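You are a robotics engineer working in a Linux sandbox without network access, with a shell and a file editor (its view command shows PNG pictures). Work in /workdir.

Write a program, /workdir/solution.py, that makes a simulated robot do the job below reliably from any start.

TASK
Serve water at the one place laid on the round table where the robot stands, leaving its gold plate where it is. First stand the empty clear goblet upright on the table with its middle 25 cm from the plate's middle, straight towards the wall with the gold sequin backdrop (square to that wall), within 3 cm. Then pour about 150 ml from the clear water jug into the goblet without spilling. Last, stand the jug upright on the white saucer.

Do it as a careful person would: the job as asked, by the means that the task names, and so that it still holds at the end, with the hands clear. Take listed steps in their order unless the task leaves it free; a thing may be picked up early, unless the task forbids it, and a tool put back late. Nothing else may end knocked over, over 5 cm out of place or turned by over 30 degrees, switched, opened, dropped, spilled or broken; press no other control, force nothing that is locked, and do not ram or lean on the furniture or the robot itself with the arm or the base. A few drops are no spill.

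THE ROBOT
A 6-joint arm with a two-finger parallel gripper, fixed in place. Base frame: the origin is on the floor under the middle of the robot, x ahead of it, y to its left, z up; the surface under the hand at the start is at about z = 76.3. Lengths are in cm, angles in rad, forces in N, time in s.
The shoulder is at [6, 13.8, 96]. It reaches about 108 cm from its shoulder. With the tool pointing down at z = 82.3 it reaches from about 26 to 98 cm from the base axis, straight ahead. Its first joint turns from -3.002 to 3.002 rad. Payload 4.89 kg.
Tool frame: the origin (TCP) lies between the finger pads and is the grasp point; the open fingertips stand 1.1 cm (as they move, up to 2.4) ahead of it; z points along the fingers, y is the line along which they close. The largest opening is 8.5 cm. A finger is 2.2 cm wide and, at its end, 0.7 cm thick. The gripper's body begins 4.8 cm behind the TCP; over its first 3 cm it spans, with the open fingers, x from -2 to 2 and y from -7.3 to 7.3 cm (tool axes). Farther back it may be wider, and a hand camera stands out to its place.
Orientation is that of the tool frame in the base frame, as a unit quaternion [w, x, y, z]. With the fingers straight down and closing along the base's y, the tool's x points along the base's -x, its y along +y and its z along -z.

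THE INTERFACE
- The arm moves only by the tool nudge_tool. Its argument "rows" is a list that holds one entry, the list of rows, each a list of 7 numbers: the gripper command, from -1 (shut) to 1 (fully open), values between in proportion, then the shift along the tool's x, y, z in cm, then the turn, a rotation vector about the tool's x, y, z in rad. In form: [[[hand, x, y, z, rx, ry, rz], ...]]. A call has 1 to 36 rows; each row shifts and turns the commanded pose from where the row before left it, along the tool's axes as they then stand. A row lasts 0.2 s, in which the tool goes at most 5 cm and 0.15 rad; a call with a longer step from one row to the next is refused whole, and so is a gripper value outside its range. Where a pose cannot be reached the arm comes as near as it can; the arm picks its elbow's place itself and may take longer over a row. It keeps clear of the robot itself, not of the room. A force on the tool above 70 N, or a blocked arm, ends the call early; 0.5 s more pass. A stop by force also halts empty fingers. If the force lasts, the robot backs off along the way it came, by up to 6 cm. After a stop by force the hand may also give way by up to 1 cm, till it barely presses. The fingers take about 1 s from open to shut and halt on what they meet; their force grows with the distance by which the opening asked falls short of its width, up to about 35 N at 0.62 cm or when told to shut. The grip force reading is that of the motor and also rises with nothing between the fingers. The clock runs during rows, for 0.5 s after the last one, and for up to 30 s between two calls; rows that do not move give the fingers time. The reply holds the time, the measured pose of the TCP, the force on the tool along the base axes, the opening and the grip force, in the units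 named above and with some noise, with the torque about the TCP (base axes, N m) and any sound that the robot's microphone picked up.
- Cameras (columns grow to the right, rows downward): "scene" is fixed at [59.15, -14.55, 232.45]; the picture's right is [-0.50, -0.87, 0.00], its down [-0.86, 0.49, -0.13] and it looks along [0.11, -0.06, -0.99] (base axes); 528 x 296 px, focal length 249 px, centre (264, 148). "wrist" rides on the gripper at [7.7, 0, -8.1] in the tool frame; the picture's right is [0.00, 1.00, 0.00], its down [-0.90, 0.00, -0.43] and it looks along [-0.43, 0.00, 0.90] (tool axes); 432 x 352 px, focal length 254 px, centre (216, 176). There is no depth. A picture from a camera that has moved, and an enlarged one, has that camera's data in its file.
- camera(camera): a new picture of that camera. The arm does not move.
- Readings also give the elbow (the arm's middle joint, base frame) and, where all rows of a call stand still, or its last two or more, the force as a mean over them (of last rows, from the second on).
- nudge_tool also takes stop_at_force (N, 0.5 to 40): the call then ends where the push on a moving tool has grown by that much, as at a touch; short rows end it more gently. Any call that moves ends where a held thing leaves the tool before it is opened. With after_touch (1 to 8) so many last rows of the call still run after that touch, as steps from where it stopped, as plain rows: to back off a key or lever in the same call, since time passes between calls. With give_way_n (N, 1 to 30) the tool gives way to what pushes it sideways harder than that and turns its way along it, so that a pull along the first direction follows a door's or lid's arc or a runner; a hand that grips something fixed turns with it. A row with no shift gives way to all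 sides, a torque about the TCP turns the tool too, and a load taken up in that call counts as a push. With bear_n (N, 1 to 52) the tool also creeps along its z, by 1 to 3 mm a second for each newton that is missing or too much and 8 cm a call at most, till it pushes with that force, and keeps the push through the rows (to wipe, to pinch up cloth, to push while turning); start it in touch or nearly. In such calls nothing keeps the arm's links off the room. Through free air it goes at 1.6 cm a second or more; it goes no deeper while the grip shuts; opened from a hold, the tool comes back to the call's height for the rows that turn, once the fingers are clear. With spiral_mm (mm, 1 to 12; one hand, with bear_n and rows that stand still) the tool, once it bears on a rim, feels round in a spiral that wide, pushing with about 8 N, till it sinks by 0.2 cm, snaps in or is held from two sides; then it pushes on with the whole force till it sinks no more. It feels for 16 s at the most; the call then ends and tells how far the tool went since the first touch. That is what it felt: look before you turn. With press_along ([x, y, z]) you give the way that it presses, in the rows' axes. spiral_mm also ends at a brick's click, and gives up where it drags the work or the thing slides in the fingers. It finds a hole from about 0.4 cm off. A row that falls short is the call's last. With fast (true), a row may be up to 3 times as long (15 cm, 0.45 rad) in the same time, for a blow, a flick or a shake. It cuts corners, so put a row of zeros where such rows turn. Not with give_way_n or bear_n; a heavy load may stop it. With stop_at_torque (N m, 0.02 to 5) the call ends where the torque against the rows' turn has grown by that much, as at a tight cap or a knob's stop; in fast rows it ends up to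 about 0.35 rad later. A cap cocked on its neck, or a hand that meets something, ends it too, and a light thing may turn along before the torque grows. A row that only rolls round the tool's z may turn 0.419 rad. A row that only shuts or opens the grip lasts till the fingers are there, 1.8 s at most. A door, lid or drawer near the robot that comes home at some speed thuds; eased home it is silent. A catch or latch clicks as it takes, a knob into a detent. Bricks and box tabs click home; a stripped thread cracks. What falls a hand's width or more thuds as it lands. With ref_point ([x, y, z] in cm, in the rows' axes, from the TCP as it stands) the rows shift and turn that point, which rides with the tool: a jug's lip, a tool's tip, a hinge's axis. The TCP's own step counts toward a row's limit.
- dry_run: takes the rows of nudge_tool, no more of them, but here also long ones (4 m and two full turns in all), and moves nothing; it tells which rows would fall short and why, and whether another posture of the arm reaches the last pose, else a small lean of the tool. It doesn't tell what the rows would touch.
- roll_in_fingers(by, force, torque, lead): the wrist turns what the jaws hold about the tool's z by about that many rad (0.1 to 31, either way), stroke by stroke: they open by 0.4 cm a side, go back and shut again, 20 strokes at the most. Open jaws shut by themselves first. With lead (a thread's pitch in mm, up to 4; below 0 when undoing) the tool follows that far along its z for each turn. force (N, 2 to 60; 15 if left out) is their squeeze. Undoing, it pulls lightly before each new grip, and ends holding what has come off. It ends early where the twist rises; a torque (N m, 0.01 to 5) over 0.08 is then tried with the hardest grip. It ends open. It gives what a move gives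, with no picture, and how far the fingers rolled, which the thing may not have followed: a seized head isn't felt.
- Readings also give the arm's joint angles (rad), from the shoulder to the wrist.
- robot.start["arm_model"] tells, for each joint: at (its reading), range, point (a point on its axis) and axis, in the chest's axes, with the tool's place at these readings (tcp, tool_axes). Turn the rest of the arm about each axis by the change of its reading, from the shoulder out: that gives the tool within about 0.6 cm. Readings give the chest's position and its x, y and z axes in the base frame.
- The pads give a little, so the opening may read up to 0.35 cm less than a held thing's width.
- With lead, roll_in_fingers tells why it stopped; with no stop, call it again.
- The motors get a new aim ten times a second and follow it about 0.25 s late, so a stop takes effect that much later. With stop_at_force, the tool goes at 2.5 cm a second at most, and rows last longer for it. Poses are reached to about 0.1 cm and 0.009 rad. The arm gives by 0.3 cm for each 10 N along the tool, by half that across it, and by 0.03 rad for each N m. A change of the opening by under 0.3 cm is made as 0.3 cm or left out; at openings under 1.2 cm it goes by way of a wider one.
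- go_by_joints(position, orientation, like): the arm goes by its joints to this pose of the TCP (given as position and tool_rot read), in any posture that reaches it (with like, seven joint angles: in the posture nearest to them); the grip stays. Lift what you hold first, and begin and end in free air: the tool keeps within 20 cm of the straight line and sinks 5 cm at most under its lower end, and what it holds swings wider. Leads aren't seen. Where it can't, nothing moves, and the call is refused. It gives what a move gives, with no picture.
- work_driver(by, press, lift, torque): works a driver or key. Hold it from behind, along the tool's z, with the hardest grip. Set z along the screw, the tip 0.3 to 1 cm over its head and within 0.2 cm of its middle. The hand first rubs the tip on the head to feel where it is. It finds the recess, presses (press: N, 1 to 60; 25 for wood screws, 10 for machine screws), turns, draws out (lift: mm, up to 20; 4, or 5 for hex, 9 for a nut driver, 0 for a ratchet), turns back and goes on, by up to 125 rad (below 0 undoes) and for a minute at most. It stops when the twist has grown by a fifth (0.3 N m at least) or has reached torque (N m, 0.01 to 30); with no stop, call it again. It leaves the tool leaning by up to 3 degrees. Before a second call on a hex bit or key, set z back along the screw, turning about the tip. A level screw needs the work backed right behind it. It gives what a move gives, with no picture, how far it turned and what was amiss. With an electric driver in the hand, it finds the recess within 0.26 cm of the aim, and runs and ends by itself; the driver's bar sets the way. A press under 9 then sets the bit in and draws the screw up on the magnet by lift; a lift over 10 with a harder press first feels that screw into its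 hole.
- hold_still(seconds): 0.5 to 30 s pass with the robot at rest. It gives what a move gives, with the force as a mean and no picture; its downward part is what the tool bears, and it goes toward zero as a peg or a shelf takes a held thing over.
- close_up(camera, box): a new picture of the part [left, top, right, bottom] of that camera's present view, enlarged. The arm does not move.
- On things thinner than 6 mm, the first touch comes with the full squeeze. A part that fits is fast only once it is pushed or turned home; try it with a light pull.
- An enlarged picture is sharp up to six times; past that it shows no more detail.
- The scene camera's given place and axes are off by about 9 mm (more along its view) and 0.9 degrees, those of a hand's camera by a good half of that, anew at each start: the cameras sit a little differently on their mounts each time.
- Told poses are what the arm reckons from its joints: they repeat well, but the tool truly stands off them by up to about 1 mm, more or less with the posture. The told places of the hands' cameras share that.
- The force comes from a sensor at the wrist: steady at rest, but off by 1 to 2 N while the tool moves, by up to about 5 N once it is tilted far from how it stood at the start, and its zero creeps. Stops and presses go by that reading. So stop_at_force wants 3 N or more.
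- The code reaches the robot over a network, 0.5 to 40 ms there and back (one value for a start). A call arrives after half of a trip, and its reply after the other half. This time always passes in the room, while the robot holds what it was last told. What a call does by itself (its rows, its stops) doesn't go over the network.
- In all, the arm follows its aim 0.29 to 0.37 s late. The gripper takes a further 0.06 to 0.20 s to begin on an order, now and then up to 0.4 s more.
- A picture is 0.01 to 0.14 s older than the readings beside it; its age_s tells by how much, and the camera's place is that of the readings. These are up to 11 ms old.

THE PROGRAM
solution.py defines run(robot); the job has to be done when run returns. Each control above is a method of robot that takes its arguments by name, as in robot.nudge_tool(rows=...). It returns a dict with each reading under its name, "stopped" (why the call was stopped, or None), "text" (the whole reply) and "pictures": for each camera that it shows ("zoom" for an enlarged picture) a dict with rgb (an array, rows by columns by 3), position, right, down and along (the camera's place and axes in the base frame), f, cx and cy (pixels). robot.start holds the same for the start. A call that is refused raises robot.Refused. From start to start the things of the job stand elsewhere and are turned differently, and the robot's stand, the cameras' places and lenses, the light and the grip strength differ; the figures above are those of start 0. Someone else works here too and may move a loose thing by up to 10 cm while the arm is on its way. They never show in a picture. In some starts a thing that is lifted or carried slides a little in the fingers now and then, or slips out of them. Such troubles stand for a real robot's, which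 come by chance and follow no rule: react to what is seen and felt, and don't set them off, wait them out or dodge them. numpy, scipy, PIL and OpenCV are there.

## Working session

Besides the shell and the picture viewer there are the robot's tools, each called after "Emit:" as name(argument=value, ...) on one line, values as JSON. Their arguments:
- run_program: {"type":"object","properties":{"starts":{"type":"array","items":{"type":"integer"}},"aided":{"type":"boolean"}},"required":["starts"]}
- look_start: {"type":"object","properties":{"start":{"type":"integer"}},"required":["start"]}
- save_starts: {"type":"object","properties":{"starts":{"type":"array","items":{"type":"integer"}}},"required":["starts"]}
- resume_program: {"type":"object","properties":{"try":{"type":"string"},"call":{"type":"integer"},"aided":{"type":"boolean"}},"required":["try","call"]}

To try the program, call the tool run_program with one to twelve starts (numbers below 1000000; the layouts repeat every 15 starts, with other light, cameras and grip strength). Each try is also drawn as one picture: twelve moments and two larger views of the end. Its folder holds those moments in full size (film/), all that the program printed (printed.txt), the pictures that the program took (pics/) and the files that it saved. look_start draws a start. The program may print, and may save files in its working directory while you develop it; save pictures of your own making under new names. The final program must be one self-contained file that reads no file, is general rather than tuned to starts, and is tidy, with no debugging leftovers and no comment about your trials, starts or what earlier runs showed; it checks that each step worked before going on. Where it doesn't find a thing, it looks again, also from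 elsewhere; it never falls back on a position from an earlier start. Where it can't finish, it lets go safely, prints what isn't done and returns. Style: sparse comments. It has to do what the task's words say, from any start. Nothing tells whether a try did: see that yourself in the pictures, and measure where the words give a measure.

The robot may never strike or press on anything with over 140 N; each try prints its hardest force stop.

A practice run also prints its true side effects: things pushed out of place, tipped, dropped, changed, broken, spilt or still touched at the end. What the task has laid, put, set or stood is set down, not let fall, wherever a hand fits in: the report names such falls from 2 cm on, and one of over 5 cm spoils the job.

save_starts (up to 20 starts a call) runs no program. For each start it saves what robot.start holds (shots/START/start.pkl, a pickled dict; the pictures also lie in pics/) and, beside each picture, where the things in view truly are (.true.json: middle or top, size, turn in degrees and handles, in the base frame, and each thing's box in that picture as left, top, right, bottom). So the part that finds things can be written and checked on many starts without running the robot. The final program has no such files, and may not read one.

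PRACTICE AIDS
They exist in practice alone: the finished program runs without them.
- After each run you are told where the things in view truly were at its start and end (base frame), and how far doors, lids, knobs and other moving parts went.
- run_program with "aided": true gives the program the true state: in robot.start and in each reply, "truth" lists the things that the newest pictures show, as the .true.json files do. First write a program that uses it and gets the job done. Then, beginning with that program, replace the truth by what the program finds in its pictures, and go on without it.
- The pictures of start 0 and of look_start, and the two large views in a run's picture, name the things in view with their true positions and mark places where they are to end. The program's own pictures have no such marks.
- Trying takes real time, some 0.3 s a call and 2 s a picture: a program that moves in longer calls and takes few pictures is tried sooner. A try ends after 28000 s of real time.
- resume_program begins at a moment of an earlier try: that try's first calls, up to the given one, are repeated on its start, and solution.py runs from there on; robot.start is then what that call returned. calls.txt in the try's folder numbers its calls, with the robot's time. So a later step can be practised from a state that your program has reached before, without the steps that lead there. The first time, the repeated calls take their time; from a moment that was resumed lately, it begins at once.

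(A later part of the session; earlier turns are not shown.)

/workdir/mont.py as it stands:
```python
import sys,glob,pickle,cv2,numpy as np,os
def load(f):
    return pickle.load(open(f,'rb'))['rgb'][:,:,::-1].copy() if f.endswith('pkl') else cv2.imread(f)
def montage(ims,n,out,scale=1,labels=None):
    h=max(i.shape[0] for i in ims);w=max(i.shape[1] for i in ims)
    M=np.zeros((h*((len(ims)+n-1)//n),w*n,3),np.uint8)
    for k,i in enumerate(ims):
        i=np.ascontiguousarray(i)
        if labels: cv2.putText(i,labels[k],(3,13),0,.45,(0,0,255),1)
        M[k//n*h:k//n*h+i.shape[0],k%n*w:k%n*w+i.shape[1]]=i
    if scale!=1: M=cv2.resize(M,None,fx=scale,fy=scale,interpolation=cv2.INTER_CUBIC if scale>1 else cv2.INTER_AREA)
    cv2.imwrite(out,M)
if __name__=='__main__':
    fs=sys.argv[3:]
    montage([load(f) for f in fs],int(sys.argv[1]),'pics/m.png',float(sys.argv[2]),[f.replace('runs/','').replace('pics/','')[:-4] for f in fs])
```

```bash
cd /workdir && cat src/c_plan.py src/d_arm.py
```

```text
# ---------------------------------------------------------------- planning

CARRY_TILT, READY_TILT, FULL_TILT = 0.7, 0.8, 1.5


def room_gap(balls, things):
    points = balls[:, :3]
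    gaps = [np.full(len(balls), np.inf)]
    for name, place in things.items():
        gaps += [cylinder_gap(points, place, *size) for size in BULK[name]]
        if name == "stand":
            corners = apply(standing(place), FRAME_CORNERS)
            gaps += [segment_gap(points, a, b) - 1.3 for a, b in zip(corners, corners[1:])]
        if name == "jug":
            gaps.append(segment_gap(points, *apply(standing(place), np.array([[7, 0, 7], [8.4, 0, 16.6]]))) - 3)
    return (np.min(gaps, axis=0) - balls[:, 3]).min()


def clearance(q, things, load=np.zeros((0, 4))):
    if q is None:
        return -np.inf
    balls, own_gap, load_gap = arm_balls(q, load)
    table_gap = np.min(balls[len(load):, 2] - balls[len(load):, 3]) - TABLE
    return min(room_gap(balls, things), table_gap, load_gap) if own_gap > 0 else own_gap


def without(things, *names):
    return {name: place for name, place in things.items() if name not in names}


def between(a, b, step):
    count = int(np.ceil(norm((b - a) / step))) or 1
    return a + np.arange(1, count + 1)[:, None] / count * (b - a)


def along(way, step):
    return [state for a, b in zip(way, way[1:]) for state in between(a, b, step)]


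def best_first(options):
    return sorted(options, key=lambda option: -option[0])


def first_found(results):
    return next(filter(None, results), None)


def find_way(start, goal, free, low, high, step, tries, may_turn=lambda state: True):
    """Corners of a short free way through a box of states (RRT-connect), or None."""
    def open_way(a, b):
        return all(free(state) for state in RANDOM.permutation(between(a, b, step)))

    def grow(tree, aim, most):
        way = min(tree, key=lambda w: norm((w[-1] - aim) / step))
        last = None
        for state in between(way[-1], aim, step)[:most]:
            if not free(state):
                break
            if may_turn(state):
                last = state
        if last is None:
            return None
        tree.append(way + [last])
        return tree[-1]

    if open_way(start, goal):
        return [start, goal]
    trees = [[start]], [[goal]]
    for turn in range(tries):
        one = grow(trees[turn % 2], RANDOM.uniform(low, high), 12)
        other = one and grow(trees[1 - turn % 2], one[-1], None)
        if other and np.allclose(one[-1], other[-1]):
            way = (one + other[-2::-1])[::-1 if turn % 2 else 1]
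            break
    else:
        return None
    for _ in range(3):
        way = [way[0], *filter(may_turn, along(way, 4 * step)[:-1]), way[-1]]
        kept = [0]
        while kept[-1] < len(way) - 1:
            i = kept[-1]
            kept.append(next((j for j in range(len(way) - 1, i + 1, -1) if open_way(way[i], way[j])), i + 1))
        way = [way[i] for i in reversed(kept)]
    return way[::-1]


def backed_off(pose, distance):
    return pose[0] - distance * pose[1][:, 2], pose[1]


class Hold:
    """One way to hold a thing, and the ways along which it can then be carried.

    The grip is the tool's pose in the thing's frame, the width the opening at which that was last known.
    The thing's state is the place (x, y, z) of its pivot, its yaw and its tilt.
    """

    STEP = np.array([2, 2, 2, 0.08, 0.08])

    def __init__(self, grip, flip, merit):
        self.planned = self.grip = grip
        self.width = None
        self.flip, self.merit = flip, merit

    def pose(self, state):
        axes = rz(state[3]) @ ry(-state[4])
        return state[:3] - axes @ self.PIVOT, axes

    def state(self, pose):
        axes = pose[1]
        return np.array([*apply(pose, self.PIVOT), bearing(axes[:, 1]) - np.pi / 2, np.arctan2(axes[2, 0], axes[2, 2])])

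    def tool(self, state):
        return compose(self.pose(state), self.grip)

    def held(self, tool):
        return compose(tool, inverse(self.grip))

    def joints(self, state):
        return joints_for(self.tool(state), self.flip)

    def rising(self, place):
        return [self.state(standing(place, lift)) for lift in (0, 2.5)]

    def slide(self):
        """How far the thing has slid towards the fingertips."""
        return compose(inverse(self.grip), self.planned)[0][2]

    def load(self, distance=0.0):
        return moved_balls(inverse(backed_off(self.grip, distance)), self.BALLS)

    def gap(self, state, things, distance=0.0):
        """The room for the arm and the thing, with the hand that far from its grip."""
        joints = joints_for(backed_off(self.tool(state), distance), self.flip)
        return clearance(joints, without(things, self.NAME), self.load(distance))

    def standing_gap(self, place, things):
        """The room as the arm takes the thing from the place or leaves it there."""
        states = self.rising(place)
        things = without(things, "saucer") if place[3] else things
        least = min(self.gap(states[0], things, distance) for distance in np.linspace(0, self.APPROACH, 3))
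        return least if least < 0 else min(least, *(self.gap(state, things) for state in states[::-2]))

    def turns_to(self, start, goal):
        """The goal with its yaw counted so that the wrist gets there without passing a joint's end."""
        turn = wrap(goal[3] - start[3])
        for whole in (turn, turn - 2 * np.pi * np.sign(turn)):
            goal = np.array([*goal[:3], start[3] + whole, goal[4]])
            joints = [q for q in map(self.joints, np.linspace(start, goal, 14)) if q is not None]
            if len(joints) > 1 and np.abs(np.diff(joints, axis=0)).max() < 2.5:
                return goal
        return None

    def way(self, start, goal, things):
        def free(state):
            margin = min(3.0, *(gap + 0.2 * norm((state - end) / self.STEP) for end, gap in ends))
            return self.gap(state, things) > margin

        if self.joints(goal) is None:
            return None
        ends = [(state, self.gap(state, things) - 0.3) for state in (start, goal)]
        low = np.minimum(start, goal) - [20, 20, 0, 0.6, 0]
        high = np.maximum(start, goal) + [20, 20, 20, 0.6, 0]
        return find_way(start, goal, free, low, high, self.STEP, 500)

    def way_to_stand(self, start, place, things, least_room=0.2):
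        """A way to just over the place, ending at the yaw that suits the arm best."""
        options = []
        for yaw in start[3] + np.arange(-np.pi, np.pi, np.pi / 24):
            place = turned(place, yaw)
            room = self.standing_gap(place, things)
            fits = room > least_room and self.standing_gap(place, {}) > 1.5
            goal = self.turns_to(start, self.rising(place)[-1]) if fits else None
            if goal is not None:
                options.append((min(room, 3) - 0.6 * abs(goal[3] - start[3]), goal))
        return first_found(self.way(start, goal, things) for _, goal in best_first(options)[:8])


class BowlHold(Hold):
    """From the side, round the widest part of the goblet, so that it hangs from the fingers."""

    NAME, PIVOT, BALLS = "goblet", np.zeros(3), GOBLET_BALLS
    OPENING, WIDTHS, APPROACH = FULL_OPENING, (7.0, 8.2), 10.0

    def __init__(self, pitch, flip):
        super().__init__((BOWL_WIDEST * UP, pointing(0, pitch)), flip, -3 * pitch)


class RimHold(Hold):
    """From above, by the jug's wall. It serves to turn the jug, not to pour."""

    NAME, PIVOT, BALLS = "jug", np.zeros(3), JUG_BALLS
    OPENING, WIDTHS, APPROACH = 3.0, (-0.5, 1.0), 6.0

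    def __init__(self, around, pitch, roll, flip):
        axes = pointing(around + np.pi / 2, pitch) @ rz(roll)
        super().__init__((np.array([*4.7 * heading(around), 19.3]), axes), flip, -3 * abs(pitch - np.pi / 2))


class HandleHold(Hold):
    """From one side of the jug, with a finger through its handle. The steeper, the firmer."""

    NAME, PIVOT, BALLS = "jug", JUG_LIP, JUG_BALLS
    OPENING, WIDTHS, APPROACH = 3.6, (1.0, 3.0), 8.0

    def __init__(self, side, pitch, roll, flip):
        axes = ry(HANDLE_SLOPE) @ pointing(side * np.pi / 2, pitch) @ rz(roll)
        depth, merit = (0.8, 5 * pitch) if pitch < 0.85 else (0.5, 2.0)
        super().__init__((HANDLE_GRIP + depth * axes[:, 2], axes), flip, merit)

    def rising(self, place):
        """Upright, the jug would lever the fingers open: it is rolled onto its toe and carried leaning."""
        toe = apply(standing(place), JUG_TOE)
        states = []
        for tilt, lift in [(tilt, 0) for tilt in np.linspace(0, CARRY_TILT - 0.1, 6)] + [(CARRY_TILT, 5)]:
            axes = rz(place[2]) @ ry(-tilt)
            states.append(self.state((toe + lift * UP - axes @ JUG_TOE, axes)))
        return states


def handle_holds():
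    return [HandleHold(*way) for way in product((1, -1), (0.6, 0.7, 0.8, 0.9), (0, np.pi), (1, -1))]


def plan_moving(name, goal, things):
    """The best hold for moving a thing to the goal, and the thing's place with the yaw that it is taken at."""
    place = things[name]
    if name == "jug":
        choices = [(hold, place, 0) for hold in handle_holds()]
    else:
        choices = [(BowlHold(pitch, flip), turned(place, bearing(place[:2] - SHOULDER[:2]) + turn), 0.5 * abs(turn))
                   for pitch in (0.25, 0.35) for flip in (-1, 1) for turn in np.arange(-1.6, 1.7, 0.2)]
    rooms = [hold.standing_gap(start, things) for hold, start, _ in choices]
    options = [(min(room, 3) + hold.merit - cost, hold, start)
               for room, (hold, start, cost) in zip(rooms, choices) if room > 0.3]
    for _, hold, start in best_first(options)[:8]:
        if hold.way_to_stand(hold.rising(start)[-1], goal, things):
            return hold, start
    raise Trouble(f"there is no way to move the {name}")


def pouring_state(goblet, yaw, tilt):
    """The lip stays short of the goblet's middle, since the stream arcs forwards."""
    height = GOBLET_HEIGHT + np.interp(tilt, [0.6, 1.17], [5.5, 2.1])
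    return np.array([*over(goblet[:2] + 1.3 * heading(yaw), height), yaw, tilt])


def pouring_options(hold, start, things):
    """The states from which the jug can pour into the goblet, each with its merit."""
    options = []
    for yaw in start[3] + np.arange(-np.pi, np.pi, 0.1):
        room = np.inf
        for tilt in np.linspace(FULL_TILT, READY_TILT, 5):
            if room > 0.5:
                room = min(room, hold.gap(pouring_state(things["goblet"], yaw, tilt), without(things, "goblet")))
        goal = hold.turns_to(start, pouring_state(things["goblet"], yaw, READY_TILT)) if room > 0.5 else None
        if goal is not None:
            options.append((min(room, 3) - 0.4 * abs(goal[3] - start[3]), goal))
    return options


def plan_pouring(things):
    """The best hold on the jug for pouring and then standing it on the saucer, or None."""
    options = []
    for hold in handle_holds():
        start = hold.rising(things["jug"])[-1]
        room = hold.standing_gap(things["jug"], things)
        if room > 0.3:
            options += [(merit + min(room, 3) + hold.merit, hold, start, goal)
                        for merit, goal in best_first(pouring_options(hold, start, things))[:2]]
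    for _, hold, start, goal in best_first(options)[:12]:
        if hold.way(start, goal, things) and hold.way_to_stand(goal, seat(things["saucer"]), things):
            return hold
    return None


def plan_turning(things):
    """A hold on the jug's rim, and a way to a place close by where its handle can be taken."""
    jug = things["jug"]
    holds = [RimHold(*way) for way in product((-2.2, -1.6, -1.0, 1.0, 1.6, 2.2), np.pi / 2 + np.arange(-0.6, 0.7, 0.3),
                                              (0, np.pi), (1, -1))]
    options = [(min(hold.standing_gap(jug, things), 3), hold) for hold in holds]
    holds = [hold for _, hold in best_first((room + hold.merit, hold) for room, hold in options if room > 0.3)]
    inwards, away = bearing(things["goblet"] - jug), bearing(jug[:2] - SHOULDER[:2])
    turns = sorted((wrap(away + aside - jug[2]) for aside in (-1.9, -1.4, 1.4, 1.9)), key=abs)
    for shift, turn in product((0, 4, 8, 12), turns):
        place = jug + [*shift * heading(inwards), turn, 0]
        handle_hold = plan_pouring({**things, "jug": place})
        if handle_hold and handle_hold.standing_gap(place, things) > 2:
            for hold in (hold for hold in holds if hold.standing_gap(place, things) > 1):
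                way = hold.way(hold.rising(jug)[-1], hold.rising(place)[-1], things)
                if way:
                    return hold, way, place
    raise Trouble("the jug's handle can't be reached")


# ---------------------------------------------------------------- moving

JOINT_STEP = np.array([0.03, 0.03, 0.04, 0.06, 0.07, 0.14])


class Arm:
    """Moves the tool along given poses and keeps the newest readings."""

    def __init__(self, robot):
        self.robot = robot
        self.opening = FULL_OPENING
        self.read(robot.start)
        self.aim = self.pose

    def read(self, reply):
        w, x, y, z = reply["tool_rot"]
        self.reply = reply
        self.pose = np.array(reply["position"], float), Rotation.from_quat([x, y, z, w]).as_matrix()
        self.joints = np.delete(reply["joint angles"], 2)
        self.width = reply["gripper_width"]

    def send(self, poses, **options):
        """One row for each pose. Returns whether a touch that was asked for ended the move."""
        hand = 2 * self.opening / FULL_OPENING - 1
        for first in range(0, len(poses), 36):
            rows = []
            for pose in poses[first:first + 36]:
                shift, turn = compose(inverse(self.aim), pose)
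                rows.append([float(v) for v in (hand, *shift, *rotvec(turn))])
                self.aim = pose
            self.read(self.robot.nudge_tool(rows=[rows], **options))
            stopped = self.reply["stopped"]
            shift, turn = compose(inverse(self.aim), self.pose)
            if stopped or (first + 36 >= len(poses) and (norm(shift) > 1.5 or norm(rotvec(turn)) > 0.12)):
                self.aim = self.pose
                if stopped and "as was asked" in stopped:
                    return True
                raise Trouble(stopped or "the arm fell short of its aim")
        return False

    def trace(self, poses, speed, **options):
        """Follows closely spaced poses at speed (cm a row), easing in and out."""
        places = np.array([pose[0] for pose in poses])
        axes = np.array([pose[1] for pose in poses])
        turns = rotvec(axes[:-1].transpose(0, 2, 1) @ axes[1:])
        costs = np.maximum(norm(np.diff(places, axis=0)), 32 * norm(turns)) / speed + 1e-9
        count = int(np.ceil(costs.sum())) + 2
        pace = np.minimum(np.minimum(np.arange(count), np.arange(count)[::-1]) + 1, 3)
        marks = np.interp(np.cumsum(pace) / pace.sum() * costs.sum(), np.cumsum([0, *costs]), range(len(poses)))
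        rows = []
        for mark in marks:
            i = min(int(mark), len(turns) - 1)
            share = mark - i
            rows.append((places[i] + share * (places[i + 1] - places[i]), axes[i] @ rotation(share * turns[i])))
        return self.send(rows, **options)

    def line(self, pose, speed=2.0, **options):
        return self.trace([self.aim, pose], speed, **options)

    def shift(self, by, speed=1.0, **options):
        return self.line((self.aim[0] + by, self.aim[1]), speed, **options)

    def grip(self, opening):
        self.opening = opening
        self.send([self.aim] * 3)

    def rest(self, seconds=0.5):
        """Waits, and returns the mean force."""
        self.read(self.robot.hold_still(seconds=seconds))
        return np.array(self.reply["mean force"])

    def travel(self, goal, things):
        """Takes the empty hand to the joint angles goal, clear of all things."""
        def free(q):
            margin = min(room, *(gap + 0.25 * norm((q - end) / JOINT_STEP) for end, gap in ends))
            return clearance(q, things) > margin

        def bent(q):
            return abs(q[4]) > 0.25

        ends = [(q, clearance(q, things) - 0.3) for q in (self.joints, goal)]
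        for room, detour in ((4, 0.7), (3, 1.2), (2, 1.2)):
            low = np.maximum(np.minimum(self.joints, goal) - detour, JOINT_LOW)
            high = np.minimum(np.maximum(self.joints, goal) + detour, JOINT_HIGH)
            way = find_way(self.joints, goal, free, low, high, JOINT_STEP, 1500, may_turn=bent)
            if way:
                break
        else:
            raise Trouble("there is no free way for the arm")
        # A straight wrist leaves the posture open, so those stretches are crossed by the joints.
        for number, (is_bent, stretch) in enumerate(groupby(along(way, JOINT_STEP / 2), bent)):
            if is_bent:
                stretch = list(stretch)
                if number:
                    self.swing(stretch[0])
                self.trace([self.aim] + [tool_pose(q) for q in stretch], 3.5)
        self.rest()
        if np.abs(self.joints - goal).max() > 0.15:
            raise Trouble("the arm did not reach its posture")

    def swing(self, q):
        position, axes = tool_pose(q)
        try:
            self.read(self.robot.go_by_joints(position=position.tolist(), like=np.insert(q, 2, 0).tolist(),
                                              orientation=np.roll(Rotation.from_matrix(axes).as_quat(), 1).tolist()))
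        except self.robot.Refused as refusal:
            raise Trouble(str(refusal)) from refusal
        self.aim = self.pose
        if self.reply["stopped"] or np.abs(self.joints - q).max() > 0.15:
            raise Trouble(self.reply["stopped"] or "the arm did not reach its posture")
```

```bash
cd /workdir && cat src/a_core.py src/e_view.py src/f_outline.py src/i_water.py; cat mk.sh; cat w5.py; cat w2.py
```

```text
"""Serve water: stand the goblet beyond the plate, pour 150 ml into it, stand the jug on the saucer.

Lengths are in cm, angles in rad, volumes in ml. A pose is a pair (position, rotation matrix).
The place of an upright thing is (x, y, yaw, height of its foot over the table).
"""
from collections import namedtuple
from itertools import chain, groupby, islice, product

import cv2
import numpy as np
from scipy.ndimage import gaussian_filter1d
from scipy.optimize import least_squares
from scipy.spatial.transform import Rotation

TABLE, TABLE_RADIUS = 76.3, 75.0
GOBLET_FROM_PLATE = 25.0
SERVING = 150.0
UP = np.array([0.0, 0.0, 1.0])
RANDOM = np.random.default_rng(0)


class Trouble(Exception):
    """A step did not work."""


# ---------------------------------------------------------------- geometry

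def rx(a):
    c, s = np.cos(a), np.sin(a)
    return np.array([[1, 0, 0], [0, c, -s], [0, s, c]])


def ry(a):
    c, s = np.cos(a), np.sin(a)
    return np.array([[c, 0, s], [0, 1, 0], [-s, 0, c]])


def rz(a):
    c, s = np.cos(a), np.sin(a)
    return np.array([[c, -s, 0], [s, c, 0], [0, 0, 1]])


def rotation(vector):
    return Rotation.from_rotvec(vector).as_matrix()


def rotvec(matrix):
    return Rotation.from_matrix(matrix).as_rotvec()


def wrap(angle):
    return (angle + np.pi) % (2 * np.pi) - np.pi


def norm(v):
    return np.linalg.norm(v, axis=-1)


def heading(angle):
    return np.array([np.cos(angle), np.sin(angle)])


def bearing(v):
    return np.arctan2(v[1], v[0])


def over(place, height=0.0):
    return np.array([place[0], place[1], TABLE + height])


def pointing(azimuth, pitch):
    """Tool orientation with z along the azimuth, pitched down, and the camera on top."""
    return rz(azimuth) @ ry(pitch) @ np.array([[0, 0, 1], [0, -1, 0], [1, 0, 0.0]])


def compose(a, b):
    return a[0] + a[1] @ b[0], a[1] @ b[1]


def inverse(a):
    return -a[1].T @ a[0], a[1].T


def apply(pose, points):
    return pose[0] + points @ pose[1].T


def standing(place, lift=0.0):
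    return over(place, place[3] + lift), rz(place[2])


def turned(place, yaw):
    return np.array([*place[:2], yaw, place[3]])


def apart(a, b):
    return norm(a[:2] - b[:2])


def ring(radius, height, count=72):
    a = np.linspace(0, 2 * np.pi, count, endpoint=False)
    return np.column_stack([radius * np.cos(a), radius * np.sin(a), np.full(count, height)])


def segment_gap(points, a, b):
    t = np.clip((points - a) @ (b - a) / ((b - a) @ (b - a)), 0, 1)
    return norm(points - a - t[:, None] * (b - a))


def cylinder_gap(points, place, radius, low, high):
    out = norm(points[:, :2] - place[:2]) - radius
    off = np.abs(points[:, 2] - TABLE - (low + high) / 2) - (high - low) / 2
    return np.hypot(np.maximum(out, 0), np.maximum(off, 0)) + np.minimum(np.maximum(out, off), 0)


# ---------------------------------------------------------------- the arm's model

SHOULDER = np.array([6.0, 0.0, 96.0])
UPPER_ARM, FOREARM, WRIST_SIDE, WRIST_LINK, HAND = 42.5, 39.2, 13.4, 10.0, 24.2
TOOL_AT_ZERO = np.array([[-1, 0, 0], [0, 0, 1], [0, 1, 0.0]])
JOINT_LOW = np.array([-2.85, -1.55, 0.25, -1.05, -2.85, -2.95])
JOINT_HIGH = np.array([2.85, 1.85, 2.76, 4.66, 2.85, 2.95])
FULL_OPENING = 8.5
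MAST = np.array([-14.0, -16.0])
HAND_BALLS = np.array([
    [0, 4.6, 0, 1.5], [0, -4.6, 0, 1.5], [0, 4.8, -2.8, 1.8], [0, -4.8, -2.8, 1.8],
    [0, 4.8, -6.3, 2.8], [0, -4.8, -6.3, 2.8], [0, 0, -6.5, 2.6], [7.7, 0, -9.3, 3.3],
    [4.5, 0, -11, 2.5], [-5.3, 0, -12, 2.7], [0, 0, -10.5, 4.2], [0, 0, -14.5, 4.4],
    [0, 0, -19, 4.6], [0, 0, -24.2, 5.0], [0, 0, -27, 4.8]])


def joint_places(q):
    """Shoulder, both sides of the elbow, the forearm's end, both wrist joints, and the tool's axes."""
    turn = rz(q[0])
    wrist = turn @ ry(q[1] + q[2] - q[3])
    side = turn[:, 1]
    elbow = SHOULDER + UPPER_ARM * turn @ ry(q[1])[:, 2]
    end = elbow + FOREARM * turn @ ry(q[1] + q[2])[:, 2]
    bend = end + WRIST_SIDE * side
    places = (SHOULDER + 13.8 * side, elbow + 13.8 * side, elbow, end, bend, bend + WRIST_LINK * wrist[:, 0])
    return places, wrist @ rx(-q[4]) @ ry(q[5]) @ TOOL_AT_ZERO


def tool_pose(q):
    places, axes = joint_places(q)
    return places[-1] + HAND * axes[:, 2], axes


def joints_for(pose, flip):
    """Joint angles for a tool pose, with the wrist bent to the side flip (1 or -1), or None."""
    centre = pose[0] - HAND * pose[1][:, 2] - SHOULDER
    reach = norm(centre[:2])
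    if reach < WRIST_SIDE + 4:
        return None
    base = bearing(centre) - np.arcsin(WRIST_SIDE / reach)
    m = rz(-base) @ pose[1] @ TOOL_AT_ZERO.T
    if abs(m[1, 1]) > 0.97:
        return None
    pitch = np.arctan2(-flip * m[0, 1], -flip * m[2, 1])
    end = rz(-base) @ centre - WRIST_LINK * ry(pitch)[:, 0]
    c = (end[0] ** 2 + end[2] ** 2 - UPPER_ARM ** 2 - FOREARM ** 2) / (2 * UPPER_ARM * FOREARM)
    if abs(c) > 1:
        return None
    elbow = np.arccos(c)
    lift = np.arctan2(end[0], end[2]) - np.arctan2(FOREARM * np.sin(elbow), UPPER_ARM + FOREARM * c)
    q = np.array([base, lift, elbow, wrap(lift + elbow - pitch - 1.8) + 1.8,
                  flip * np.arccos(m[1, 1]), np.arctan2(-flip * m[1, 0], flip * m[1, 2])])
    return q if np.all((q > JOINT_LOW) & (q < JOINT_HIGH)) else None


def moved_balls(pose, balls):
    return np.column_stack([apply(pose, balls[:, :3]), balls[:, 3]])


def ball_row(a, b, radius, shares):
    shares = np.asarray(shares)[:, None]
    return np.column_stack([a + shares * (b - a), np.full(len(shares), radius)])


def arm_balls(q, load):
    """Balls that cover the load and the arm, their least gap to the robot itself, and that of the load alone."""
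    (shoulder, upper, elbow, end, bend, wrist), axes = joint_places(q)
    hand = moved_balls((wrist + HAND * axes[:, 2], axes), np.vstack([load, HAND_BALLS]))
    outer = np.vstack([hand, ball_row(end, bend, 4.8, [-0.25, 0.1, 0.5]), ball_row(bend, wrist, 4.8, [-0.3, 0.2])])
    balls = np.vstack([outer, ball_row(elbow, end, 5.2, np.linspace(0.15, 0.9, 6)),
                       ball_row(shoulder, upper, 6.5, np.linspace(0.3, 0.85, 4)),
                       ball_row(elbow, upper, 7.2, [0, 0.55, 1.1])])
    from_wrist = segment_gap(hand[:-4, :3], 1.25 * end - 0.25 * bend, bend) - hand[:-4, 3] - 5.4
    from_wrist[len(load):] -= 0.9
    gaps = [from_wrist, segment_gap(hand[:-2, :3], elbow, end) - hand[:-2, 3] - 4.6,
            segment_gap(outer[:, :3], shoulder, upper) - outer[:, 3] - 6.5,
            cylinder_gap(outer[:, :3], SHOULDER, 9, -80, 28) - outer[:, 3],
            cylinder_gap(outer[:, :3], np.zeros(2), 25, -80, 5) - outer[:, 3],
            cylinder_gap(balls[:, :3], MAST, 9.5, -80, 80) - balls[:, 3],
            cylinder_gap(balls[:, :3], MAST, 16, 72, 100) - balls[:, 3]]
    return balls, min(gap.min() for gap in gaps), min(gap[:len(load)].min(initial=np.inf) for gap in gaps)


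# ---------------------------------------------------------------- pictures

class View:
    """A picture. Its camera's mount (shift and turn against the told pose) is shared with other views."""

    def __init__(self, picture, camera, mounts):
        self.camera, self.mounts = camera, mounts
        self.told = (np.array(picture["position"], float),
                     np.column_stack([picture[axis] for axis in ("right", "down", "along")]))
        self.focal, self.centre = picture["f"], np.array([picture["cx"], picture["cy"]]) - 0.5
        rgb = cv2.GaussianBlur(np.float32(picture["rgb"]), (0, 0), 0.6)
        self.size = np.array(rgb.shape[1::-1])
        self.light = np.log(rgb.mean(axis=2) + 25)
        warmth = (rgb[..., 0] - rgb[..., 2]) / (rgb[..., 0] + rgb[..., 2] + 30)
        pale = (np.abs(warmth) < 0.11) & (self.light >= np.median(self.light))
        self.warmth = warmth - (np.median(warmth[pale]) if pale.any() else 0)
        self.gold = np.clip((self.warmth - 0.04) / 0.1, 0, 1)

    def pose(self):
        mount = self.mounts[self.camera]
        return compose(self.told, (mount[:3], rotation(mount[3:])))

    def project(self, points):
        local = apply(inverse(self.pose()), points)
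        return self.centre + self.focal * local[..., :2] / np.maximum(local[..., 2:], 0.1)

    def rays(self, pixels):
        flat = (pixels - self.centre) / self.focal
        return np.concatenate([flat, np.ones_like(flat[..., :1])], axis=-1) @ self.pose()[1].T

    def scale(self, point):
        """Pixels to the cm at that point."""
        return self.focal / norm(point - self.told[0])

    def shows(self, points):
        pixels = self.project(points)
        return np.all((pixels > 2) & (pixels < self.size - 3), axis=-1)

    def sample(self, layer, points):
        return pick(layer, self.project(points))


def pick(layer, pixels):
    """The layer's values at a grid of pixels; NaN outside it."""
    return cv2.remap(layer, np.float32(pixels), None, cv2.INTER_LINEAR, borderValue=np.nan)


def level_grid(centre, reach, step, height):
    offsets = step * np.arange(-round(reach / step), round(reach / step) + 1)
    x, y = np.meshgrid(centre[0] + offsets, centre[1] + offsets)
    return np.dstack([x, y, np.full_like(x, TABLE + height)])


def stand_pattern():
    """Points on and beside the gold stand, weighted so that a perfect match sums to 1."""
    def grid(xs, ys):
        return np.array([[x, y, 0.5] for x in xs for y in ys])

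    base = grid(np.linspace(-14.3, 14.3, 7), np.linspace(-9.8, 9.8, 6))
    around = np.vstack([grid([-17, 17], np.linspace(-10, 10, 6)), grid(np.linspace(-14, 14, 8), [-12.5, 12.5])])
    bars = np.vstack([np.linspace(FRAME_CORNERS[i], FRAME_CORNERS[j], 14)[2:] for i, j in ((2, 1), (3, 4))])
    beside = np.vstack([bars + offset for offset in ([3, 3, 0], [-3, -3, 0], [3, -3, 0], [-3, 3, 0])])
    parts = (base, 0.6), (around, -0.6), (bars, 0.4), (beside, -0.4)
    return np.vstack([p for p, _ in parts]), np.concatenate([np.full(len(p), w / len(p)) for p, w in parts])


def match_stand(views, centre, reach, step, yaws):
    """The best match and place of the stand that carries the chandelier."""
    places = level_grid(centre, reach, step, 0)
    gold = np.max([np.nan_to_num(view.sample(view.gold, places)) for view in views], axis=0)
    places = places[(cv2.GaussianBlur(gold, (0, 0), 7 / step) > 0.25) & (norm(places[..., :2]) > 70)][:4000]
    points, weights = stand_pattern()
    best = 0.0, None
    for yaw in yaws if len(places) else ():
        spots = places[:, None] + points @ rz(yaw).T
        match = np.mean([np.nan_to_num(view.sample(view.gold, spots)) @ weights for view in views], axis=0)
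        if match.max() > best[0]:
            best = match.max(), np.array([*places[match.argmax(), :2], yaw, 0])
    return best


def longest_edge(view, rise):
    """The rays along the longest straight crest of a vertical gradient."""
    crest = (rise > 0.15) & (rise >= np.roll(rise, 1, axis=0)) & (rise > np.roll(rise, -1, axis=0))
    rays = view.rays(np.argwhere(crest)[:, ::-1])
    if len(rays) < 10:
        return rays
    normals = np.cross(*RANDOM.choice(rays, (2, 3000)))
    near = np.abs(normals @ rays.T) * view.focal < 1.2 * norm(normals)[:, None]
    return rays[near[near.sum(axis=1).argmax()]]


def match_backdrop(view):
    """The bearing square to the wall whose gold band the view shows, from the band's two edges, or None."""
    rise = np.gradient(cv2.GaussianBlur(view.gold, (0, 0), 1.0), axis=0)
    top, bottom = longest_edge(view, rise), longest_edge(view, -rise)
    if min(len(top), len(bottom)) < 60 or top[:, 2].mean() < 0:
        return None
    along = np.cross(*(np.linalg.svd(edge, full_matrices=False)[2][-1] for edge in (top, bottom)))
    if norm(along) < 0.1 or abs(along[2]) > 0.06 * norm(along):
        return None
    square = np.cross(along, UP)
    return bearing(square * (square @ top.mean(axis=0)))


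# ---------------------------------------------------------------- outlines

def jug_rim():
    rim = ring(4.9, 20.9, 96)
    from_spout = np.arctan2(rim[:, 1], -rim[:, 0])
    rim[:, :2] *= 1 + 0.265 * np.exp(-(from_spout[:, None] / 0.35) ** 2)
    return rim


Outline = namedtuple("Outline", "curve kind contrast slack")
OUTLINES = {
    "plate": [Outline(ring(16.6, 1.6), "gold", 0.1, 0.08)],
    "saucer": [Outline(ring(7.47, 1.9), "edge", 0.05, 0.08), Outline(ring(3.27, 0.6, 30), "line", 0.02, 0.25)],
    "goblet": [Outline(ring(3.63, 14.75, 48), "line", 0.1, 0.08), Outline(ring(3.25, 0.15, 42), "line", 0.07, 0.1)],
    "jug": [Outline(jug_rim(), "line", 0.25, 0.06)]}


def across(curve):
    """Unit normals of a closed plane curve, pointing outwards."""
    along = np.roll(curve, -1, axis=0) - np.roll(curve, 1, axis=0)
    normals = along[:, ::-1] * [1, -1] / (norm(along)[:, None] + 1e-9)
    return normals * np.sign(np.sum(normals * (curve - curve.mean(axis=0))))


def layer_for(view, kind, scale):
    """The picture, reduced to what marks an outline of that kind."""
    if kind == "line":
        size = 2 * int(max(3, 0.4 * scale)) + 1
        return cv2.morphologyEx(view.light, cv2.MORPH_BLACKHAT, np.ones((size, size)))
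    return 0.2 * view.gold if kind == "gold" else view.light + 5 * np.minimum(view.warmth, 0.03)


def contours(view, outline, grid, step):
    """The clear contours on a level grid, as vectors at twice their normal's angle."""
    scale = view.scale(grid.mean(axis=(0, 1)))
    layer = cv2.GaussianBlur(layer_for(view, outline.kind, scale), (0, 0), max(0.5 * step * scale, 0.3))
    dy, dx = np.nan_to_num(np.gradient(view.sample(layer, grid)))
    tensor = cv2.GaussianBlur(np.dstack([dx * dx - dy * dy, 2 * dx * dy, dx * dx + dy * dy]), (0, 0), 1.0)
    return tensor[..., :2] / (tensor[..., 2:] + (0.15 * outline.contrast) ** 2)


def votes(view, name, centre, reach, step):
    """How well the thing's outlines match the view, for each place of a grid."""
    matches = []
    for outline in OUTLINES[name]:
        circle = ring(np.median(norm(outline.curve[:, :2])), 0, 360)[:, :2]
        cells = np.rint(circle / step).astype(int)
        pad = cells.max()
        grid = level_grid(centre, step * (round(reach / step) + pad), step, centre[3] + outline.curve[0, 2])
        field = contours(view, outline, grid, step)
        kernel = np.zeros((2 * pad + 1, 2 * pad + 1, 2))
        np.add.at(kernel, (cells[:, 1] + pad, cells[:, 0] + pad), heading(2 * bearing(circle.T)).T / len(circle))
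        matches.append(sum(cv2.filter2D(field[..., i], -1, kernel[..., i]) for i in (0, 1))[pad:-pad, pad:-pad])
    return np.average(matches, axis=0, weights=[len(outline.curve) for outline in OUTLINES[name]])


# ---------------------------------------------------------------- measuring the water

ML_PER_RAD, DRAIN_TIME, ML_PER_NEWTON = 1700.0, 3.5, 102.0
BOWL_VOLUMES, BOWL_LEVELS, BOWL_RADII = [42, 58, 91, 150, 297], [8.1, 8.6, 9.5, 11, 14.8], [3.05, 3.3, 3.52, 3.6, 3.4]


class Flow:
    """Reckons how much has left the jug from its tilt and the load on the wrist (a particle filter).

    Water above the lip drains away exponentially. The load's zero creeps, and jumps whenever the arm moves.
    """

    COUNT = 30000

    def __init__(self, time):
        self.time = time
        self.above_lip = RANDOM.uniform(-1500, 0, self.COUNT)
        self.gone, self.zero = np.zeros((2, self.COUNT))
        self.weights = np.ones(self.COUNT)
        self.force, self.zero_variance = np.zeros(3), 1e8

    def wait_until(self, time):
        seconds, self.time = time - self.time, time
        drained = np.maximum(self.above_lip, 0) * (1 - np.exp(-seconds / DRAIN_TIME))
        self.gone += drained
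        self.above_lip += 0.4 * RANDOM.standard_t(2, self.COUNT) - drained
        self.zero_variance += 1.25 ** 2 * seconds

    def tilted(self, time, angle):
        self.wait_until(time)
        self.above_lip += angle * ML_PER_RAD * RANDOM.normal(1, 0.07, self.COUNT)
        self.zero_variance += 42 ** 2

    def weighed(self, time, force):
        self.wait_until(time)
        jolt, self.force = ML_PER_NEWTON * apart(force, self.force), force
        self.zero_variance += max(jolt - 6, 0) ** 2
        surprise = self.gone - ML_PER_NEWTON * force[2] - self.zero
        variance = self.zero_variance + 1.8 ** 2
        self.zero += surprise * self.zero_variance / variance
        self.zero_variance *= 1 - self.zero_variance / variance
        weights = self.weights * (1 + surprise ** 2 / variance / 8) ** -4.5
        weights /= weights.mean()
        shares = weights + 6  # unlikely guesses die out slowly, so that later readings can revive them
        kept = np.searchsorted(np.cumsum(shares), (np.arange(self.COUNT) + RANDOM.random()) * shares.mean())
        self.above_lip, self.gone, self.zero = self.above_lip[kept], self.gone[kept], self.zero[kept]
        self.weights = (weights / shares)[kept]

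    def poured(self):
        return np.average(self.gone, weights=self.weights)

    def pending(self):
        return np.average(np.maximum(self.above_lip, 0), weights=self.weights)


def goblet_volume(view, goblet):
    """The water in the goblet, from the height of its bluish surface, or None if that doesn't show."""
    def contrast(volume):
        level, radius = (np.interp(volume, BOWL_VOLUMES, table) for table in (BOWL_LEVELS, BOWL_RADII))
        rings = view.sample(blue, over(goblet) + [ring(share * radius, level) for share in np.linspace(0.85, 1.15, 6)])
        return np.nan_to_num(rings[:3].mean() - rings[3:].mean())

    blue = np.clip(-view.warmth, 0, 0.04)
    volume = max(range(BOWL_VOLUMES[0], BOWL_VOLUMES[-1], 2), key=contrast)
    return volume if contrast(volume) > 0.008 else None


cd /workdir; cat src/[a-k]_*.py > lib.py
if [ "$1" = final ]; then cp lib.py solution.py; else cat lib.py src/dev.py ${1:+src/$1.py} > solution.py; fi; python3 -c "import solution"
import glob,re,pickle,sys
from lib import *
np.set_printoptions(precision=1,suppress=True,linewidth=200)
HP=np.array([10.29,0,13.3])
def YAW(R):return bearing(R[:,0])
COST=[]
def true_pose(P):
    """Jug pose from the truth's middle, turn and tilt, with the handle between the pads."""
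    t=P['truth']['jug'];p0=compose(P['tool'],inverse(P['grip']))
    def pose(x):return compose(compose(P['tool'],(x[:3],rotation(x[3:]))),inverse(P['grip']))
    def f(x):
        p=pose(x);h=apply(inverse(P['tool']),apply(p,HANDLE_GRIP))
        return [*(apply(p,np.array([2.2,0,10.5]))-t['centre'])/.08,wrap(YAW(p[1])-np.radians(t['yaw']))/.007,*(apply(p,HP)-t['handles'][0])/.08,(np.arccos(p[1][2,2])-np.radians(t['tilt']))/.007,h[1]/.4,*x[:3]/.5,*x[3:]/.2]
    r=least_squares(f,np.zeros(6));COST.append(r.fun[:9]);return pose(r.x)
if __name__=='__main__':
  for d in sorted(sum((glob.glob(a) for a in sys.argv[1:]),[])):
    try:L=open(d+'/log.txt').read()
    except:continue
    fs=sorted(glob.glob(d+'/v*watch*.pkl'))
    for m in re.finditer(r'\[(\d+) t=\d+\] pour served',L):
        c=[f for f in fs if int(f.split('/v')[1][:3])<=int(m.group(1))]
        P,Q=[pickle.load(open(f,'rb')) for f in c[-2:]]
        if not P['truth']:continue
        P['grip']=Q['grip'];p0=compose(P['tool'],inverse(P['grip']));p=true_pose(P)
        yaw=bearing(p0[1][:,1])-np.pi/2
        print(d[5:],'unseen' if 'not seen\n[%d '%int(c[-2].split('/v')[1][:3]) in L else 'seen  ',(apply(p,JUG_LIP)-apply(p0,JUG_LIP))@rz(yaw),P['truth']['jug']['tilt'])
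import glob,re,pickle,sys
for d in sorted(sum((glob.glob(a) for a in sys.argv[1:]),[])):
    try:L=open(d+'/log.txt').read().split('\n')
    except:continue
    out='';ns=False;cur=[]
    for l in L:
        if 'load not seen' in l:ns=True
        m=re.search(r'watch_load jug w ([\d.]+).*?\] tilt ([-\d.]+)',l)
        if m:
            w=round(float(m.group(1))*100)
            if w>100:cur.append(('%d'%w if not cur or abs(w-lw)>3 else '')+('x' if ns else '.'));lw=w if len(cur[-1])>1 else lw
            ns=False
        m=re.search(r'take jug (\(.*?\) [\d.]{3})',l)
        if m:out+=' '+m.group(1).replace(' ','')+' '
        if 'pour served' in l:cur.append('P')
        if 'let_go' in l:out+=''.join(cur);cur=[]
    T=pickle.load(open(sorted(glob.glob(d+'/v*.pkl'))[-1],'rb'))['truth'].get('jug')
    print(d[5:].replace('start',''),out,T and T['tilt'] or '')
```

```bash
cd /workdir && sh mk.sh && echo built
```

```text
built
```

Emit:
run_program(starts=[2011], aided=true)

```text
start 2011: the program ran to its end; ended at 403 s after 310 calls; force stops 0; side effects: none; picture: runs/043_start2011/film.png
truly, at the start (base frame, cm): goblet middle [77.8, -17.0, 83.7], turned -135.0 degrees; front round table top [95.5, -38.9, 76.3], turned -135.0 degrees; water jug middle [81.2, 15.3, 86.8], turned 38.0 degrees; saucer top [58.0, 12.7, 76.9], turned -135.0 degrees
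truly, at the end (base frame, cm): goblet middle [60.4, -26.6, 83.7], turned -135.0 degrees; front round table top [95.5, -38.9, 76.3], turned -135.0 degrees; water jug middle [60.2, 13.6, 88.0], turned 18.0 degrees
truly, parts that move: flat-topped stand chandelier turns from -35 (shut) to 35 (open) degrees: 0 at the start, 0 to 0 on the way, 0 at the end
Trouble: the jug is not to be seen in its place
About 151 ml served.
```

```bash
cd /workdir && grep -v follow runs/043_start2011/log.txt | cut -c1-260; R=runs/042_start2011; python3 mont.py 3 1.5 $R/pics/085_wrist.png $R/pics/091_wrist.png $R/pics/299_wrist.png $R/pics/304_wrist.png $R/pics/381_wrist.png $R/pics/386_wrist.png
```

```text
[0 t=0] free_hand
[2 t=7] swing [-0.49 -0.19  1.63 -0.12 -0.25 -0.58] [-0.  0.  0.  0.  0. -0.] [-0.03 -0.03 -0.06]
[12 t=19] survey -44.4 [42.3  -9.14  0.    0.  ] [-0.05 -0.08  0.  ] [-0.02 -0.07  0.  ] [-0.16 -0.2  -0.97]
[14 t=25] swing [-0.99 -0.48  1.98  0.83  0.26  0.59] [ 0.   -0.    0.    0.01 -0.    0.01] [0.   0.02 0.  ]
[18 t=29] inspect plate [42.26 -9.04  0.    0.  ] err [42.26 -9.04  0.    0.  ]
[22 t=33] inspect goblet [ 77.71 -16.99   0.     0.  ] err [-0.09  0.01  0.  ]
[24 t=37] swing [-0.89  0.36  2.1   1.59 -0.25  0.81] [ 0.   -0.   -0.   -0.01 -0.   -0.  ] [-0.02  0.01  0.01]
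[28 t=41] seen_in_place goblet True True [-0.09  0.01  0.  ]
[31 t=45] seen_in_place goblet True True [-0.09  0.01  0.  ]
[35 t=53] watch_load goblet w 7.88 F [-1.59, 0.03, -2.84] slide [0. 0. 0.] [0. 0.] tilt -0.2 roll 0.1 ERR [-0.17 -0.01  0.08] tilt 0 0 yaw 122
[35 t=53] take goblet   -1 7.88
[37 t=58] watch_load goblet w 7.88 F [-1.5, -0.18, -2.62] slide [0. 0. 0.] [0. 0.] tilt -0.2 roll 0.1 ERR [-0.19 -0.03  0.04] tilt 0 0 yaw 122
   stop@ 38 stopped in row 26: the force on the tool changed by as much as was asked; the commanded pose now lies on the row's line, as far along as the tool got [-1.3, 0.3, 0.2] 7.88
[40 t=68] let_go
[44 t=71] inspect goblet [ 60.31 -26.63   0.     0.  ] err [-0.09 -0.03  0.  ]
[48 t=76] inspect saucer [57.92 12.71  0.    0.  ] err [-0.08  0.01  0.  ]
[52 t=80] inspect jug [79.24 13.8   0.65  0.  ] err [-0.22 -0.15 -0.69]
[54 t=85] swing [-0.21  0.46  1.37  0.16  0.25 -0.14] [-0.    0.   -0.   -0.01  0.   -0.01] [-0.02 -0.02  0.04]
[58 t=93] seen_in_place jug False False [-0.22 -0.15 -0.69]
Trouble: the jug is not to be seen in its place
[59 t=94] free_hand
[63 t=101] inspect plate [42.33 -9.04  0.    0.  ] err [42.33 -9.04  0.    0.  ]
[67 t=106] inspect goblet [ 60.33 -26.64   0.     0.  ] err [-0.07 -0.04  0.  ]
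[71 t=112] inspect saucer [57.94 12.72  0.    0.  ] err [-0.06  0.02  0.  ]
[75 t=118] inspect jug [79.25 13.82  0.65  0.  ] err [-0.22 -0.13 -0.55]
[80 t=131] seen_in_place jug True True [-0.22 -0.13 -0.55]
[83 t=134] seen_in_place jug False False [-0.22 -0.13 -0.55]
!!SLID jug [-0.74 -0.1  -0.44] call 86 w 1.44 tilt 41
[88 t=147] watch_load jug w 1.44 F [-0.57, 0.37, -13.95] slide [-0.21 -0.02 -0.03] [-2.9  1.2] tilt 41.0 roll 3.2 ERR [-0.2  -0.09 -0.13] tilt 41 41 yaw 7
[88 t=147] take jug (-1, 0) 0.9 1 1.44
[91 t=150] watch_load jug w 1.44 F [-0.44, 0.07, -13.36] slide [-0.16 -0.01 -0.06] [-3.   1.3] tilt 41.4 roll 0.8 ERR [-0.25 -0.06 -0.1 ] tilt 41 42 yaw 3
[91 t=150] clear_view goblet scene True
[93 t=150] seen_in_place goblet True True [-0.06 -0.03  0.  ]
   load not seen
[96 t=156] watch_load jug w 1.44 F [-1.04, 0.44, -13.67] slide [-0.16 -0.01 -0.06] [-2.8  1.3] tilt 45.7 roll 0.1 ERR [-0.22 -0.15 -0.11] tilt 46 46 yaw 3
[98 t=156] seen_in_place goblet False False [-0.06 -0.03  0.  ]
   load not seen
[147 t=206] watch_load jug w 1.44 F [-0.81, 0.07, -13.4] slide [-0.16 -0.01 -0.06] [-2.2  1.3] tilt 54.2 roll -0.0 ERR [-0.17 -0.15 -0.08] tilt 54 54 yaw 4
   load not seen
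[189 t=249] watch_load jug w 1.44 F [-1.63, 0.2, -13.68] slide [-0.16 -0.01 -0.06] [-1.5  1.3] tilt 62.8 roll 0.1 ERR [-0.29 -0.2  -0.06] tilt 63 62 yaw 6
   load not seen
[231 t=292] watch_load jug w 1.44 F [-1.1, 0.02, -14.15] slide [-0.16 -0.01 -0.06] [-0.8  1.3] tilt 71.5 roll 0.2 ERR [-0.24 -0.15 -0.16] tilt 71 71 yaw 8
   load not seen
[273 t=340] watch_load jug w 1.44 F [-1.27, -0.5, -11.73] slide [-0.16 -0.01 -0.06] [-2.8  1.3] tilt 45.7 roll 0.1 ERR [-0.29 -0.18 -0.01] tilt 46 45 yaw 4
[273 t=340] pour served 152 max tilt 79.0
[276 t=346] watch_load jug w 1.44 F [-0.4, -0.78, -12.08] slide [-0.17 -0.03  0.17] [-3.8  1. ] tilt 41.3 roll 0.6 ERR [-0.25 -0.05 -0.05] tilt 41 41 yaw 3
[276 t=346] clear_view saucer scene True
[278 t=346] seen_in_place saucer True True [-0.07  0.02  0.  ]
[281 t=350] watch_load jug w 1.47 F [-0.39, -0.55, -11.86] slide [-0.13 -0.02  0.14] [-3.9  1.2] tilt 40.2 roll 0.5 ERR [-0.21 -0.05 -0.08] tilt 40 40 yaw 2
[283 t=350] seen_in_place saucer False False [-0.07  0.02  0.  ]
   stop@ 287 stopped in row 6: the force on the tool changed by as much as was asked; the commanded pose now lies on the row's line, as far along as the tool got [-0.4, -1.4, -10.9] 1.47
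[289 t=367] let_go
[293 t=370] inspect jug [58.02 12.71  0.32  1.2 ] err [-0.09 -0.21  0.34]
[297 t=374] inspect plate [42.34 -9.03  0.    0.  ] err [42.34 -9.03  0.    0.  ]
[301 t=379] inspect goblet [ 60.33 -26.63   0.     0.  ] err [-0.07 -0.03  0.  ]
   volume 150
   volume 152
[308 t=395] water_in_goblet 151.0
[308 t=395] free_hand
About 151 ml served.
```

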